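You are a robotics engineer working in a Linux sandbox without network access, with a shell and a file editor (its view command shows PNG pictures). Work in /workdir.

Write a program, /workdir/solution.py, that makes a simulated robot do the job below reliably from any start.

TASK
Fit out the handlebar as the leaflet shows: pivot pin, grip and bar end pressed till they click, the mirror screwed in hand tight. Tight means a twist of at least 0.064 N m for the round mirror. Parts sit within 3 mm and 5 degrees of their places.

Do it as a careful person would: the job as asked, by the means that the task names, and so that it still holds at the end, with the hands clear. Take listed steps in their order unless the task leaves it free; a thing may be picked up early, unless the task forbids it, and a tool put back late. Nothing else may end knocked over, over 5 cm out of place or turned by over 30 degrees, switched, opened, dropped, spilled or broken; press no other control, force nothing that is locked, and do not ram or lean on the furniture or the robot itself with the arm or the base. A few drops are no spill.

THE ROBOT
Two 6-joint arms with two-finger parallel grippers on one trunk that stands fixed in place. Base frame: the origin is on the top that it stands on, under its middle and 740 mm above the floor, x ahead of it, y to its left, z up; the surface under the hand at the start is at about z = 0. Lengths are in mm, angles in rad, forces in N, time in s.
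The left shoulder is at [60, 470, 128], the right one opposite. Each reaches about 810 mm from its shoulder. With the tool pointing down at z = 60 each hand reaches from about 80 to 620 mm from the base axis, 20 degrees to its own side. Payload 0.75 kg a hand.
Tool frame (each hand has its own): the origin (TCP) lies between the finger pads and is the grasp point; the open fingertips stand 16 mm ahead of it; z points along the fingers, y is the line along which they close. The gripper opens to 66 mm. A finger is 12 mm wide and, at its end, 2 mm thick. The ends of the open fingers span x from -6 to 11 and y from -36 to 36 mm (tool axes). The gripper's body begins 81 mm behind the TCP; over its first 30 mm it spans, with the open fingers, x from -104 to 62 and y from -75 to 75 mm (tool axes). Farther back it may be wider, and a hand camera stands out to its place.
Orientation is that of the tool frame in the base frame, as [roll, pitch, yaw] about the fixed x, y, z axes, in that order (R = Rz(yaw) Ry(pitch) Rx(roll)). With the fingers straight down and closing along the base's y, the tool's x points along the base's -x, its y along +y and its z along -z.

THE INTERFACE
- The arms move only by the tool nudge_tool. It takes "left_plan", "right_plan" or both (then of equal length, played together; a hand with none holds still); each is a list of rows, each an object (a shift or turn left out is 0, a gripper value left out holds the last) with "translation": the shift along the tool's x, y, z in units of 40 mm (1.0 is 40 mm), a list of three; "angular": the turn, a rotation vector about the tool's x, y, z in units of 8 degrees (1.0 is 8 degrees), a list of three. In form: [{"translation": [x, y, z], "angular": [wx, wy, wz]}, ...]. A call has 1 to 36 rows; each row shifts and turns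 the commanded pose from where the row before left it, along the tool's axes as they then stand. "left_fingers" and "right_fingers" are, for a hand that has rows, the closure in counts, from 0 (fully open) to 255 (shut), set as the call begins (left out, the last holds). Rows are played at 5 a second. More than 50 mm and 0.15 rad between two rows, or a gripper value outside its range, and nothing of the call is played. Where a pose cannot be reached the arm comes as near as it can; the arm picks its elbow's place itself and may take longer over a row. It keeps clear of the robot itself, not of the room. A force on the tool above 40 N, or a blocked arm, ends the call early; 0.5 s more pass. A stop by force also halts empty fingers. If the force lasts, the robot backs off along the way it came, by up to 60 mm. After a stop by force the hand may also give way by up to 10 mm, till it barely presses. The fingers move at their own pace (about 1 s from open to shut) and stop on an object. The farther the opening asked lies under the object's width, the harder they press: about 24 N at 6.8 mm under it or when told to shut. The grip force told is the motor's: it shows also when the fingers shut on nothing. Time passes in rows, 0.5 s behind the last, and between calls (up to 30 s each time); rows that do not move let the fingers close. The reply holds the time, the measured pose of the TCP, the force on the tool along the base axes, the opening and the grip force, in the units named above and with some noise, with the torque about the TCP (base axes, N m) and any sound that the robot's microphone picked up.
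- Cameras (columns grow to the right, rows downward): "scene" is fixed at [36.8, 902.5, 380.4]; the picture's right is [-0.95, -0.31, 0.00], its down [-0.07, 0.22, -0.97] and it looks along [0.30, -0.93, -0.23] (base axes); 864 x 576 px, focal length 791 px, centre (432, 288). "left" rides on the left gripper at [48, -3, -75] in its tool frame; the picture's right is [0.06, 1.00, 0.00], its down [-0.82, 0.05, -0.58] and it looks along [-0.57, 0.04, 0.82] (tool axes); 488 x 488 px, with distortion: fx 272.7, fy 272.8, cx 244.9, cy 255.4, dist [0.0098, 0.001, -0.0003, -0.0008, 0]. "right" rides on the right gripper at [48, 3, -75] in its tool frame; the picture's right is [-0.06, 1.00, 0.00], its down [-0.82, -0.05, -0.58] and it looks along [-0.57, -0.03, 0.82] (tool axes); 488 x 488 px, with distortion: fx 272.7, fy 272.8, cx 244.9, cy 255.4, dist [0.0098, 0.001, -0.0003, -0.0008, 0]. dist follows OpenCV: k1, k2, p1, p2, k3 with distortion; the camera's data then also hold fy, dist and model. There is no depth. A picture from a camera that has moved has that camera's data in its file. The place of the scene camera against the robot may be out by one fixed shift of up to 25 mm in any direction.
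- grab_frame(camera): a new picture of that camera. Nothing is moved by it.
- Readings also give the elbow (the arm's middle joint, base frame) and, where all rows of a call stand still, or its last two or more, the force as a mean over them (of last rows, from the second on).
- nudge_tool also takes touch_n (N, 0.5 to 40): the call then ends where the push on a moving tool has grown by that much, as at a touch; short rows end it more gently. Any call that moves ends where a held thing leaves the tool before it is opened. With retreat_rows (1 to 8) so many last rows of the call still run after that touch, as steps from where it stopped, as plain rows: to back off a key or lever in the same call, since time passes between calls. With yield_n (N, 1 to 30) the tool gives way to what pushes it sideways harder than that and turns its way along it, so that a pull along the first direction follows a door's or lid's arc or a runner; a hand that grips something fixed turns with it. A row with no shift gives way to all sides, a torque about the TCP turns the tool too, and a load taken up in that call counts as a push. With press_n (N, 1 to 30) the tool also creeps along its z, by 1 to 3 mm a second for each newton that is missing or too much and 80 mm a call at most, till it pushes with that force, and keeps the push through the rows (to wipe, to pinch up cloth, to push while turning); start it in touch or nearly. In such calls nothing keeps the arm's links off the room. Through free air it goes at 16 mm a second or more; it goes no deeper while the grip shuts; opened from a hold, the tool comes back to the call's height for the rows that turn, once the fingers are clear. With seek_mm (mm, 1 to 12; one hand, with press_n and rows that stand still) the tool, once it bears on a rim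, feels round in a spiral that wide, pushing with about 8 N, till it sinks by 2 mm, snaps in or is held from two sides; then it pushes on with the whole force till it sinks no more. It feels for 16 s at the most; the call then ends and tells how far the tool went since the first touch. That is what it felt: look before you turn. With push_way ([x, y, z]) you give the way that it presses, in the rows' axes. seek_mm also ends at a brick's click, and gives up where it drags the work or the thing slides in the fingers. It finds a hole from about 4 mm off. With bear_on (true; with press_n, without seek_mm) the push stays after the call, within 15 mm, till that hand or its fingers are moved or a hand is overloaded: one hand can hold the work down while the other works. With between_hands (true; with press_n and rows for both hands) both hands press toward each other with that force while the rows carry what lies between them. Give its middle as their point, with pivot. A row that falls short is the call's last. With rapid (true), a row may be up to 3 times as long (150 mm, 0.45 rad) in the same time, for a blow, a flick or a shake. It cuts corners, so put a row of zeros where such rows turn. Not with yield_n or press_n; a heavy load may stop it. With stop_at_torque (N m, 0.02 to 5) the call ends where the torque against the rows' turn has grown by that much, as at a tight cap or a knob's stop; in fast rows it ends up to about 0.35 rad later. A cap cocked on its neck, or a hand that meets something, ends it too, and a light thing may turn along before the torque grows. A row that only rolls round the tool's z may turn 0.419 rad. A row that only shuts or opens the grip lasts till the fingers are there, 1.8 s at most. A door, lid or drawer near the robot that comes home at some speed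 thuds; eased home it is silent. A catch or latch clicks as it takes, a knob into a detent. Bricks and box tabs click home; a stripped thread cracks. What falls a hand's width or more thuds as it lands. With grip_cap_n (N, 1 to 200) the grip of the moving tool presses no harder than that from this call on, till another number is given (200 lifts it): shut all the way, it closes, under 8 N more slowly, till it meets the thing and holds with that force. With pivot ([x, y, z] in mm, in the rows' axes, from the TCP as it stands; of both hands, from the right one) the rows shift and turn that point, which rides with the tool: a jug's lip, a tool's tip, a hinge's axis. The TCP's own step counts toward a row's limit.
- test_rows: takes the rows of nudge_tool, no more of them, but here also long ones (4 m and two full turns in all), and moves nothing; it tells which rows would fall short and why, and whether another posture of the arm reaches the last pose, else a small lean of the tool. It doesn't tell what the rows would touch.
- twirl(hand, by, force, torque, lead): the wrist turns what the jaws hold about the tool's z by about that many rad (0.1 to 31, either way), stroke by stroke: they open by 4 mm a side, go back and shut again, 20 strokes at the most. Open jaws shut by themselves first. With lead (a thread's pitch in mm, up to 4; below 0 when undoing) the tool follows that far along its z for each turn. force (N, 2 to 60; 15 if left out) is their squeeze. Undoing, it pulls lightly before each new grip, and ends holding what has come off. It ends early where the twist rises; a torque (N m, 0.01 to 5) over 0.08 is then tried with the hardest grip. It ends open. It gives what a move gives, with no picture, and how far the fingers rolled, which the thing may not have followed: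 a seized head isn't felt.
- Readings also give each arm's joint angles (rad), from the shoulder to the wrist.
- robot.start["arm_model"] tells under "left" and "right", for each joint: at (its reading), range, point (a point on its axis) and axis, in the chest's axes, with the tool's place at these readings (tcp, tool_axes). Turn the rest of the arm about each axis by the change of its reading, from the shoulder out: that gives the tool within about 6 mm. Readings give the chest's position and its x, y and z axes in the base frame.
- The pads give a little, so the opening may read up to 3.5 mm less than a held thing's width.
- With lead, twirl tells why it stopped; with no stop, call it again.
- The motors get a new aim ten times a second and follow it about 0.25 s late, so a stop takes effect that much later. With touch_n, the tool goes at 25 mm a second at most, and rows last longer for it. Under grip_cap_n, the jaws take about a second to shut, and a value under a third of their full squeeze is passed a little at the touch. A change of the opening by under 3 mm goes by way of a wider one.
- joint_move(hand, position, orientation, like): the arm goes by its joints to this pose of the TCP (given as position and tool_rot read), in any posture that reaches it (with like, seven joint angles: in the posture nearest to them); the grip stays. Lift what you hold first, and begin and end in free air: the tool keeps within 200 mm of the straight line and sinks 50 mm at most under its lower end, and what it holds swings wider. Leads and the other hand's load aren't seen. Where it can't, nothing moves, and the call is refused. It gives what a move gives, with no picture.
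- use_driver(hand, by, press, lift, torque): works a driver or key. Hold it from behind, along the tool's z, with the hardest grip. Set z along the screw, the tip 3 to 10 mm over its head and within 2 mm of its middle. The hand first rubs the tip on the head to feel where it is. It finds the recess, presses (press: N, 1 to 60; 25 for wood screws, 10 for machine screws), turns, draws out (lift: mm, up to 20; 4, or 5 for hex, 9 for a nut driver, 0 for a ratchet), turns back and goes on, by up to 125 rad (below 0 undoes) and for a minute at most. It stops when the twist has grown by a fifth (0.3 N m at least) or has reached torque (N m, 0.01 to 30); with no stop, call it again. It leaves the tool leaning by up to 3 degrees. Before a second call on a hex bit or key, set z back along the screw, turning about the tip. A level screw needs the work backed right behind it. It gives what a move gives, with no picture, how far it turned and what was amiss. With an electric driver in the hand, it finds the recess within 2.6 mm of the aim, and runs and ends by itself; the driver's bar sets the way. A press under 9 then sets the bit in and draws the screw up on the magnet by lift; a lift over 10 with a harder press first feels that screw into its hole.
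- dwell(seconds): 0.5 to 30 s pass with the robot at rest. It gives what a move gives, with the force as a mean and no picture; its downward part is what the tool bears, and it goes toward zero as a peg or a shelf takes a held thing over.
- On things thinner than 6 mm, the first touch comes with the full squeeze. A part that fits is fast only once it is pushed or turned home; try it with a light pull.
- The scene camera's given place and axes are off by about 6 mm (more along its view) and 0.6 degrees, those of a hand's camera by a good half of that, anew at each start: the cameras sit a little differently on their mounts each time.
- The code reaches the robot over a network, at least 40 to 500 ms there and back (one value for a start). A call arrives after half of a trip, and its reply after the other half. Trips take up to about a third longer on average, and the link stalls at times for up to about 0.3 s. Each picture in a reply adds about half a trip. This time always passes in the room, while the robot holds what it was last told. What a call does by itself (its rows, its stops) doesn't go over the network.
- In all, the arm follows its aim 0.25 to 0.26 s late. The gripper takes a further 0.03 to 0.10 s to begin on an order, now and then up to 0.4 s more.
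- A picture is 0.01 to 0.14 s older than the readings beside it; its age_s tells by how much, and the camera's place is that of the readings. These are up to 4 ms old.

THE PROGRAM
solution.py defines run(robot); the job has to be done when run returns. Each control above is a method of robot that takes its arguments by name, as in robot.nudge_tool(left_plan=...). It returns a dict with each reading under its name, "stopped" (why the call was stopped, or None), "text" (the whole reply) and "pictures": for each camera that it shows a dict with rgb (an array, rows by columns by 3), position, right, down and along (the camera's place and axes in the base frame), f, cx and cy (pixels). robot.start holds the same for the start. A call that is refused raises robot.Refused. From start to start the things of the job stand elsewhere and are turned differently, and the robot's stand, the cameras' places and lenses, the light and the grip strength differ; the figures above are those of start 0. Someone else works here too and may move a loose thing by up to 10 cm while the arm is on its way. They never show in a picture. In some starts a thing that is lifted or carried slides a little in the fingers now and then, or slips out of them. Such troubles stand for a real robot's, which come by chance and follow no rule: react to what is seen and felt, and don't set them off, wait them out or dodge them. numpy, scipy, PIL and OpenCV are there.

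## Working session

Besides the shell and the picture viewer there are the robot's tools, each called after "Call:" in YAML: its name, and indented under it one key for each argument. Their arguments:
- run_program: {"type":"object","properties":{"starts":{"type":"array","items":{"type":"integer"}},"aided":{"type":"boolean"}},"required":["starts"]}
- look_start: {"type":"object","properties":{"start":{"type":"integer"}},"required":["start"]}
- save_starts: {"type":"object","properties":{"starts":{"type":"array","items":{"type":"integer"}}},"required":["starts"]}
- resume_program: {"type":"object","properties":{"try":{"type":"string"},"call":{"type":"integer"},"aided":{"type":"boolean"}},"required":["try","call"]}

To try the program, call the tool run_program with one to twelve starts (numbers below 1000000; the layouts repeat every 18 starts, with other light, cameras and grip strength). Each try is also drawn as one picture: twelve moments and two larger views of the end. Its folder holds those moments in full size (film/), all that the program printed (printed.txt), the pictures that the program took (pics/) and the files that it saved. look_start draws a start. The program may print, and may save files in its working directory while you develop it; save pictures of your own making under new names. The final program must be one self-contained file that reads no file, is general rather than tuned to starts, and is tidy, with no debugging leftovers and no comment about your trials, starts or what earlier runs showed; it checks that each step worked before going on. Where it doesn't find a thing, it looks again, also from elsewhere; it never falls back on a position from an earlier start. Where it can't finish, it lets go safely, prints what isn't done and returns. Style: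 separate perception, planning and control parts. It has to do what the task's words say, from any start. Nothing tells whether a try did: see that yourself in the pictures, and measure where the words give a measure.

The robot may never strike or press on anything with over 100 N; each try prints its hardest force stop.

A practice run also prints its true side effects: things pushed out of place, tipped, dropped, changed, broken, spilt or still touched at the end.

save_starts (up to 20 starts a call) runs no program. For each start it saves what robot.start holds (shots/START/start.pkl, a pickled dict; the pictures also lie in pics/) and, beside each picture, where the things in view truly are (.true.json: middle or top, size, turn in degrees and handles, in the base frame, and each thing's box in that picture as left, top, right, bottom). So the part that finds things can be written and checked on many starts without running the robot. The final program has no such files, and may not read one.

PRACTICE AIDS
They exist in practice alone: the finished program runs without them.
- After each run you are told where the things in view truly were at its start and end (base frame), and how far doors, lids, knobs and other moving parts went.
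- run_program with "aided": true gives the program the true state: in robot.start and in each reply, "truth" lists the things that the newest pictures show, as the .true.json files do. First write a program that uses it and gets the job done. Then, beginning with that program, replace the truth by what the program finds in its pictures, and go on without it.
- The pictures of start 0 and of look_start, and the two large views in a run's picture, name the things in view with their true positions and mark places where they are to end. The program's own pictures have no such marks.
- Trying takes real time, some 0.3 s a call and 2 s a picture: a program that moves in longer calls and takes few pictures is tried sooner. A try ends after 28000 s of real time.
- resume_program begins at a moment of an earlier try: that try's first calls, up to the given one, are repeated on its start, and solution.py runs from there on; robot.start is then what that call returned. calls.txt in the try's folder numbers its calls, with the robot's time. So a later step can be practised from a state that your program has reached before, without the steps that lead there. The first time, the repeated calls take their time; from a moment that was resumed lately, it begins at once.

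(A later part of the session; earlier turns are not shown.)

```bash
cd /workdir; ls; ls src dev; wc -l src/*.py; cat build.sh
```

```text
build.sh
dev
pics
runs
shots
solution.py
src
start0
dev:
arm_err.py
base0.py
cal_parts.py
cal_stub.py
calfn.py
calib.py
det0.py
det1.py
explore6.py
hooks.py
k0.py
kin0.py
lib.py
old_h_skills.txt
sheet.py
slide0.py
stub.pkl
x1.py
x2.py
x3.py
x4.py
x5.py
x6.py
x7.py
x8.py

src:
a_geometry.py
b_shapes.py
b_tarm.py
c_vision.py
d_world.py
e_detect.py
f_plan.py
g_control.py
h_skills.py
i_fitting.py
   199 src/a_geometry.py
   167 src/b_shapes.py
    80 src/b_tarm.py
   327 src/c_vision.py
   201 src/d_world.py
   201 src/e_detect.py
   343 src/f_plan.py
   192 src/g_control.py
   340 src/h_skills.py
   287 src/i_fitting.py
  2337 total
#!/bin/bash
# ./build.sh            -> final solution.py from src/
# ./build.sh dev/x.py   -> src + dev hooks + that experiment
cd /workdir
cat src/*.py > solution.py
if [ -n "$1" ]; then cat dev/hooks.py "$@" >> solution.py; fi
python -c "import ast;ast.parse(open('solution.py').read())" && wc -l solution.py
```

```bash
cd /workdir; cat src/a_geometry.py src/b_shapes.py src/b_tarm.py
```

```text
"""Fit out a handlebar: lever, pivot pin, thrust ring, throttle tube, grip, bar end, mirror.

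Lengths are in mm and angles in rad unless a name says otherwise. Poses are 4 x 4 matrices.
"""
import copy
import functools
import itertools
from dataclasses import dataclass

import cv2
import numpy as np
from scipy import fft
from scipy.spatial import ConvexHull
from scipy.spatial.transform import Rotation

# ======================================================================================
# Geometry
# ======================================================================================

DEG = np.pi / 180
EX, EY, EZ = np.eye(3)


def rotation(vector):
    return cv2.Rodrigues(np.asarray(vector, float).reshape(3, 1))[0]


def rotation_vector(matrix):
    return Rotation.from_matrix(matrix[:3, :3]).as_rotvec()


def pose(position=(0, 0, 0), turn=None):
    matrix = np.eye(4)
    matrix[:3, 3] = position
    if turn is not None:
        matrix[:3, :3] = turn
    return matrix


def shift(x=0.0, y=0.0, z=0.0):
    return pose((x, y, z))


def spin(axis, angle):
    return pose(turn=rotation(np.asarray(axis) * angle))


def flat_pose(x, y, yaw, z=0.0):
    return pose((x, y, z), rotation(EZ * yaw))


def yaw_of(matrix):
    return np.arctan2(matrix[1, 0], matrix[0, 0])


def inverse(matrix):
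    return pose(-matrix[:3, :3].T @ matrix[:3, 3], matrix[:3, :3].T)


def place(matrix, points):
    return np.asarray(points, float) @ matrix[:3, :3].T + matrix[:3, 3]


def step_pose(step):
    """The pose of a six-vector: a shift and a rotation vector."""
    return pose(step[:3], rotation(step[3:]))


def step_between(first, second):
    """The six-vector that leads from one pose to another, in the axes of the first."""
    relative = inverse(first) @ second
    return np.r_[relative[:3, 3], rotation_vector(relative)]


def blend(first, second, share):
    return first @ step_pose(step_between(first, second) * share)


def unit(vector):
    return np.asarray(vector, float) / np.linalg.norm(vector)


def wrap(angle):
    return (angle + np.pi) % (2 * np.pi) - np.pi


def turn_between(first, second):
    """The least rotation that takes one direction to another."""
    axis = np.cross(first, second)
    sine = np.linalg.norm(axis)
    return rotation(axis * np.arctan2(sine, np.dot(first, second)) / max(sine, 1e-12))


def spread(shifts, turns_deg):
    """A pose covariance from standard deviations along and about the axes."""
    return np.diag(np.r_[np.ones(3) * shifts, np.ones(3) * turns_deg * DEG] ** 2)


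def carrier(frame):
    """The matrix that takes a small step of some frame to the step of a frame placed within it."""
    turn, (x, y, z) = frame[:3, :3].T, frame[:3, 3]
    change = np.zeros((6, 6))
    change[:3, :3] = change[3:, 3:] = turn
    change[:3, 3:] = turn @ np.array([[0, z, -y], [-z, 0, x], [y, -x, 0]])
    return change


def carried(covariance, frame):
    return carrier(frame) @ covariance @ carrier(frame).T


class Piece:
    """A convex solid of one paint. Trust is the weight of its edges in a fit."""

    def __init__(self, points, paint, trust=1.0, creases=True):
        self.points, self.paint, self.trust = np.array(points, float), paint, trust
        hull = ConvexHull(self.points)
        self.planes = hull.equations[np.unique(hull.equations.round(5), axis=0, return_index=True)[1]]
        self.low, self.high = self.points.min(0), self.points.max(0)
        self.centre = (self.low + self.high) / 2
        self.radius = np.linalg.norm(self.points - self.centre, axis=1).max()
        face = np.repeat(np.arange(len(hull.simplices)), 3)
        other = hull.neighbors.ravel()
        ends = hull.simplices[:, [[1, 2], [0, 2], [0, 1]]].reshape(-1, 2)
        first, second = hull.equations[face], hull.equations[other]
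        bend = np.sum(first[:, :3] * second[:, :3], axis=1)
        keep = (face < other) & (bend < 0.99999)
        self.ends, self.first, self.second = ends[keep], first[keep], second[keep]
        self.crease = (bend[keep] < 0.6) & creases

    def depth(self, points):
        """How far points lie outside (above 0) or inside (below 0)."""
        return (points @ self.planes[:, :3].T + self.planes[:, 3]).max(axis=1)

    def hides(self, eye, points, grow):
        """Which points cannot be seen from the eye, with the solid grown by a margin."""
        rays = points - eye
        share = np.clip(rays @ (self.centre - eye) / np.sum(rays ** 2, axis=1), 0, 1)
        near = np.linalg.norm(eye + rays * share[:, None] - self.centre, axis=1) < self.radius + grow + 1
        if not near.any():
            return near
        start = self.planes[:, :3] @ eye + self.planes[:, 3] - grow
        slope = rays[near] @ self.planes[:, :3].T
        cut = -start / np.where(np.abs(slope) < 1e-9, 1e-9, slope)
        enter = np.where(slope < 0, cut, 0).max(axis=1, initial=0)
        leave = np.where(slope >= 0, cut, 1).min(axis=1, initial=1)
        near[near] = enter < leave
        return near


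def box(x, y, z, paint, bevel=0.0, **options):
    corners = np.array(list(itertools.product(x, y, z)), float)
    if bevel:
        inward = -np.sign(corners - corners.mean(0)) * bevel
        corners = np.vstack([corners + inward * (1 - axis) for axis in np.eye(3)])
    return Piece(corners, paint, **options)


def lathe(axis, profile, paint, at=(0, 0, 0), sides=32, **options):
    """A solid of revolution about x, y or z (0, 1, 2) from (height, radius) pairs."""
    points = []
    for height, radius in profile:
        angles = np.arange(sides if radius else 1) * 2 * np.pi / sides
        ring = np.c_[np.full(len(angles), height), radius * np.cos(angles), radius * np.sin(angles)]
        points.append(np.roll(ring, axis, axis=1))
    return Piece(np.vstack(points) + at, paint, **options)


def rod(axis, start, end, radius, paint, **options):
    return lathe(axis, [(start, radius), (end, radius)], paint, **options)


def hole(axis, height, side, radius, **options):
    """The mouth of a bore, as a flat mark on the face that looks to one side (1 or -1)."""
    return lathe(axis, [(height + 0.02 * side, radius), (height + 0.06 * side, 0)], None, **options)


def prism(outline, z, paint, **options):
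    return Piece([(x, y, height) for x, y in outline for height in z], paint, **options)


def ball(centre, radius, paint, **options):
    profile = [(-radius * np.cos(a), radius * np.sin(a)) for a in np.linspace(0, np.pi, 11)[1:-1]]
    return lathe(0, [(-radius, 0)] + profile + [(radius, 0)], paint, at=centre, sides=20,
                 creases=False, **options)


def bent_rod(path, width, height, paint, **options):
    """Pieces of an oval rod along a path in the plane z = 0; width and height are half axes."""
    path = np.c_[np.array(path, float), np.zeros(len(path))]
    along = np.diff(path, axis=0)
    along /= np.linalg.norm(along, axis=1)[:, None]
    across = np.cross(EZ, np.vstack([along[:1], along[:-1] + along[1:], along[-1:]]))
    angles = np.arange(20)[:, None] * np.pi / 10
    rings = [point + unit(side) * w * np.cos(angles) + EZ * h * np.sin(angles)
             for point, side, w, h in zip(path, across, width, height)]
    return [Piece(np.vstack(pair), paint, creases=False, **options) for pair in zip(rings, rings[1:])]


# ======================================================================================
# The things of the job
# ======================================================================================
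# Stub frame: origin under the middle of the plate, x along the bar to its free end, y to the
# lever's side. Each part is drawn the way round that it sits on the stub.

BAR_Z, BAR_END, BAR_RADIUS = 85.7, 100.3, 11.0
BOSS = np.array([-74.0, 0.0, 113.3])
PIN_HOLE = np.array([-72.05, 36.1, 95.9])
BOARD_TOP = 8.7
MIRROR_HEAD = 122.9


def stub_shape():
    bar = (0, 0, BAR_Z)
    bolts = [lathe(2, [(105.7, 5.7), (110.1, 5.7)], "brass", at=(-119.1, y, 0), sides=6, trust=0.3)
             for y in (-13, 13)]
    return [
        box((-140, 140), (-60, 60), (0, 14), "navy"),
        *bolts,
        box((-134.9, -103.3), (-19.7, 19.7), (14, 105.7), "navy", bevel=1.2),
        rod(0, -103.3, -87.6, 10.5, "steel", at=bar, trust=0.3),
        rod(0, -26, 68.8, 10.5, "steel", at=bar, trust=0.5),
        rod(0, 68.8, BAR_END, 9.9, "steel", at=bar, trust=0.5),
        box((-87.6, -60.3), (-16.5, 26.4), (70.2, 99.6), "black", bevel=1.2),
        rod(2, 99.6, BOSS[2], 9.45, "black", at=BOSS * (1, 1, 0)),
        hole(2, BOSS[2], 1, 4.2, at=BOSS * (1, 1, 0)),
        box((-88, -58.2), (26.4, 48), (89.9, 95.9), "black"),
        box((-88, -58.2), (26.4, 48), (75.5, 81.2), "black"),
        box((-88, -81.7), (26.4, 48), (81.2, 89.9), "black"),
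        hole(2, PIN_HOLE[2], 1, 3.05, at=PIN_HOLE * (1, 1, 0)),
        lathe(0, [(-56, 20.85), (-53.15, 23.7), (-28.85, 23.7), (-26, 20.85)], "black", at=bar),
        box((-48.9, -33), (-12.1, 3.9), (108, 113.5), "red", bevel=1),
        rod(1, -27.5, -22, 4.9, "yellow", at=(-41, 0, 82.2))]


def lever_shape():
    path = [(29.7, 14.7), (48.9, 24.9), (75.8, 25.4), (112.3, 23.9), (140.6, 28.9)]
    return [box((-8.9, 13.7), (-9.0, 10.2), (-3.9, 3.9), "steel"),
            hole(2, 3.9, 1, 3.25), hole(2, -3.9, -1, 3.25),
            prism([(13.7, -4.1), (33, 11.2), (27.8, 17.5), (13.7, 10.4)], (-3.5, 3.5), "steel"),
            *bent_rod(path, [4.15, 4.1, 4.4, 3.9, 4.3], [6.0] * 5, "steel"),
            ball((147.4, 30.6, 0), 7.7, "steel")]


def pin_shape():
    return [rod(2, -16.5, 4.4, 2.9, "brass", trust=0.5),
            lathe(2, [(4.4, 6.4), (15.8, 6.4), (16.5, 5.7)], "brass")]


def ring_shape():
    return [rod(0, -2.5, 2.5, 18, "blue"), hole(0, 2.5, 1, 12.4), hole(0, -2.5, -1, 12.4)]


def tube_shape():
    return [rod(0, -59.5, -54.6, 19, "cream"), rod(0, -54.6, 59.5, 13.5, "cream"),
            hole(0, -59.5, -1, 11.4), hole(0, 59.5, 1, 11.4)]


def grip_shape():
    return [rod(0, -59, -55.6, 21.8, "black"), rod(0, -55.6, 52, 17.1, "black"),
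            rod(0, 52, 56.1, 18, "mint"), rod(0, 56.1, 59, 16.9, "black"),
            hole(0, -59, -1, 13.8), hole(0, 59, 1, 13.8)]


def bar_end_shape():
    return [lathe(0, [(-28, 6.5), (-25.6, 8.04), (0, 8.04)], "black"), rod(0, 0, 5.2, 10.9, "steel"),
            lathe(0, [(5.2, 15.4), (22.8, 15.4), (28, 11.1)], "red")]


def mirror_shape():
    """The origin is the tip of the thread; the glass looks along -y."""
    head = (0, 0, MIRROR_HEAD)
    nut = [(8.1 * np.sin(angle), 8.1 * np.cos(angle)) for angle in np.arange(6) * np.pi / 3]
    return [lathe(1, [(-8.4, 41.8), (-0.9, 41.7), (5.9, 32.6), (9.4, 19), (11, 0)], "black", at=head, sides=48),
            hole(1, -8.4, -1, 39.3, at=head, sides=48),
            rod(2, 24, 82, 4.5, "steel", trust=0.7),
            prism(nut, (10, 24), "steel", trust=0.5),
            rod(2, 0, 10, 4, "steel", trust=0.5)]


def block(x, y, half_x, half_y, top, **options):
    return box((x - half_x, x + half_x), (y - half_y, y + half_y), (BOARD_TOP, top), "wood", **options)


def board_shape(blocks):
    return [box((-110, 110), (-140, 140), (0, BOARD_TOP), "board")] + blocks


def lever_board_shape():
    return board_shape([block(0, 85.3, 13.4, 13.4, 22.2), block(-66.3, -24.9, 13.8, 13.8, 20.1),
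                        block(25, 0, 6.8, 12.9, 19.5), block(40, -95, 6, 6, 33)])


def grip_board_shape():
    cradles = [(-35, -20, 15), (35, -20, 15), (-35, 65, 18), (35, 65, 18), (22, -95, 11), (56, -95, 15)]
    return board_shape([block(x, y, 4, half, 22, trust=0) for x, y, half in cradles]
                       + [block(-60, -95, 7, 15, 21, trust=0)])


def leaflet_shape():
    """The sloping sheet, its large picture and its prop. The origin is mid lower edge, x points away."""
    slope = spin(EY, -np.arctan2(265, 134))
    sheet = place(slope, box((0, 297), (-210, 210), (-1, 0), None).points)
    picture = place(slope, box((14, 75), (-176, -32), (0.1, 0.2), None).points)
    prop = [(x, y, z) for x, z in ((6, 0), (134, 252), (193, 0)) for y in (-206, 206)]
    return [Piece(sheet, "paper", creases=False), Piece(picture, "navy", creases=False), Piece(prop, "paper", trust=0)]


def surroundings_shape():
    """The robot's own feet and mast, and the bounds of the bench, which the arms stay within."""
    feet = [rod(2, 0, 100, 105, "black", at=(60, y, 0), sides=12, trust=0) for y in (-470, 470)]
    return feet + [rod(2, 0, 700, 60, "black", sides=12, trust=0),
                   box((-400, 900), (-800, -575), (0, 900), "paper", trust=0),
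                   box((690, 900), (-800, 900), (0, 900), "paper", trust=0),
                   box((0, 900), (590, 900), (0, 120), "paper", trust=0)]


ARM_LINK = [rod(2, -35, 335, 45, "black", sides=12, trust=0)]
HAND_CAMERA = [box((32, 68), (-22, 22), (-110, -66), "black", trust=0)]


@functools.lru_cache(maxsize=None)
def gripper_shape(width):
    """The fingers at a whole number of millimetres of opening, and the body behind them."""
    wedge = [(8.6, -0.1, 16), (8.6, 1.8, 16), (-1.3, -0.1, 16), (-1.3, 1.8, 16),
             (-25.1, 6.5, -50), (-25.1, 20, -50), (19, 6, -37), (20.2, 26.1, -40.7)]
    root = [(x, y, z) for x, z in ((-25, -50), (21, -38), (26, -44), (28, -52), (26, -80), (-25, -80))
            for y in (6.5, 29)]
    pieces = [box((-32, 32), (-75, 75), (-110, -78), "black", trust=0),
              box((-104, 32), (-28, 28), (-220, -105), "black", trust=0)]
    for side in (-1, 1):
        for points, trust in ((wedge, 1), (root, 0)):
            pieces.append(Piece((np.array(points) + EY * width / 2) * (1, side, 1), "black",
                                trust=trust, creases=False))
    return pieces


@dataclass(eq=False)
class Kind:
    """A sort of thing. A part has a seat on the stub and comes off it along its axis."""
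    name: str
    shape: list
    seat: np.ndarray = None
    axis: np.ndarray = None
    round: bool = False


STUB = Kind("handlebar stub", stub_shape())
LEVER_BOARD = Kind("lever board", lever_board_shape())
GRIP_BOARD = Kind("grip board", grip_board_shape())
LEAFLET = Kind("leaflet", leaflet_shape())
STAND = Kind("surroundings", surroundings_shape())
LEVER = Kind("brake lever", lever_shape(), shift(*PIN_HOLE[:2], 85.55), EY)
PIN = Kind("pivot pin", pin_shape(), shift(*PIN_HOLE - 5.6 * EZ), EZ, True)
RING = Kind("thrust ring", ring_shape(), shift(-23.5, 0, BAR_Z), EX, True)
TUBE = Kind("throttle tube", tube_shape(), shift(38.5, 0, BAR_Z), EX, True)
GRIP = Kind("hand grip", grip_shape(), shift(43, 0, BAR_Z), EX, True)
PLUG = Kind("bar end", bar_end_shape(), shift(BAR_END, 0, BAR_Z), EX, True)
MIRROR = Kind("mirror", mirror_shape(), shift(*BOSS - 10 * EZ), EZ)
PARTS = (LEVER, PIN, RING, TUBE, GRIP, PLUG, MIRROR)

HOLDERS = {RING: (GRIP_BOARD, shift(-60, -95, 30)), TUBE: (GRIP_BOARD, shift(-0.5, -20, 31)),
           GRIP: (GRIP_BOARD, shift(-1, 65, 35)), PLUG: (GRIP_BOARD, shift(42, -95, 29)),
           MIRROR: (LEVER_BOARD, shift(0, 85.3, 12))}


# ======================================================================================
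# The arms' kinematics
# ======================================================================================

SHOULDERS = {"left": np.array([60.0, 470, 128]), "right": np.array([60.0, -470, 128])}
OTHER = {"left": "right", "right": "left"}
UPPER_ARM, ELBOW_OFFSET = np.hypot(300, 59.55), np.arctan2(59.55, 300)
FOREARM, WRIST_TO_TOOL = 300.0, 199.7
JOINT_LOW = np.array([-2.6, -1.3, 0.47, -2.4, 0.3, -2.92])
JOINT_HIGH = np.array([2.6, 1.1, 2.85, 2.4, 2.08, 2.92])


def turns_about(axis, angles):
    first, second = (axis + 1) % 3, (axis + 2) % 3
    turns = np.zeros(np.shape(angles) + (3, 3))
    turns[..., axis, axis] = 1
    turns[..., first, first] = turns[..., second, second] = np.cos(angles)
    turns[..., second, first] = np.sin(angles)
    turns[..., first, second] = -np.sin(angles)
    return turns


@dataclass
class Posture:
    """Where an arm is for one or many sets of joint angles."""
    tool: np.ndarray
    corner: np.ndarray      # where the upper arm bends toward the elbow
    elbow: np.ndarray
    wrist: np.ndarray
    axes: list


def posture(side, joints):
    q = np.moveaxis(np.asarray(joints), -1, 0)
    waist = turns_about(2, q[0])
    corner = SHOULDERS[side] + UPPER_ARM * np.cos(ELBOW_OFFSET) * (waist @ turns_about(1, q[1]))[..., 2]
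    elbow = SHOULDERS[side] + UPPER_ARM * (waist @ turns_about(1, q[1] + ELBOW_OFFSET))[..., 2]
    forearm = waist @ turns_about(1, q[1] + q[2]) @ turns_about(2, q[3])
    wrist = elbow + FOREARM * forearm[..., 2]
    hand = forearm @ turns_about(1, q[4]) @ turns_about(2, q[5])
    tool = np.tile(np.eye(4), wrist.shape[:-1] + (1, 1))
    tool[..., :3, :3], tool[..., :3, 3] = hand, wrist + WRIST_TO_TOOL * hand[..., 2]
    axes = [waist[..., 2], waist[..., 1], waist[..., 1], forearm[..., 2], forearm[..., 1], hand[..., 2]]
    return Posture(tool, corner, elbow, wrist, axes)


def jacobian(side, joints, point=None):
    """Shift of a point (the TCP if none is given) and turn of the tool per joint, in base axes."""
    arm = posture(side, joints)
    point = arm.tool[:3, 3] if point is None else point
    pivots = np.array([SHOULDERS[side]] * 2 + [arm.elbow] + [arm.wrist] * 3)
    return np.c_[np.cross(arm.axes, point - pivots), arm.axes].T


def solve_joints(side, tools):
    """The elbow-up joint angles for one or many tool poses; out of reach, the arm is straight."""
    reach = tools[..., :3, 3] - WRIST_TO_TOOL * tools[..., :3, 2] - SHOULDERS[side]
    x, y, z = np.moveaxis(reach, -1, 0)
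    cosine = np.clip((x * x + y * y + z * z - UPPER_ARM ** 2 - FOREARM ** 2) / (2 * UPPER_ARM * FOREARM), -1, 1)
    waist, bend = np.arctan2(y, x), np.arccos(cosine)
    lift = np.arctan2(np.hypot(x, y), z) - np.arctan2(FOREARM * np.sin(bend), UPPER_ARM + FOREARM * cosine)
    hand = turns_about(1, -lift - bend) @ turns_about(2, -waist) @ tools[..., :3, :3]
    return np.stack([waist, lift - ELBOW_OFFSET, bend + ELBOW_OFFSET,
                     np.arctan2(hand[..., 1, 2], hand[..., 0, 2]), np.arccos(np.clip(hand[..., 2, 2], -1, 1)),
                     np.arctan2(hand[..., 2, 1], -hand[..., 2, 0])], axis=-1)


def joint_room(joints):
    """How far the joints are from the nearest of their working limits."""
    return np.minimum(joints - JOINT_LOW, JOINT_HIGH - joints).min(axis=-1)


def arm_solids(side, tool, width):
    """The gripper and the links of an arm, as shapes and their poses."""
    links = posture(side, solve_joints(side, tool))
    joints = (SHOULDERS[side], links.elbow), (links.elbow, links.wrist)
    return [(gripper_shape(round(width)), tool), (HAND_CAMERA, tool)] + [
        (ARM_LINK, pose(start, turn_between(EZ, unit(end - start)))) for start, end in joints]
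```

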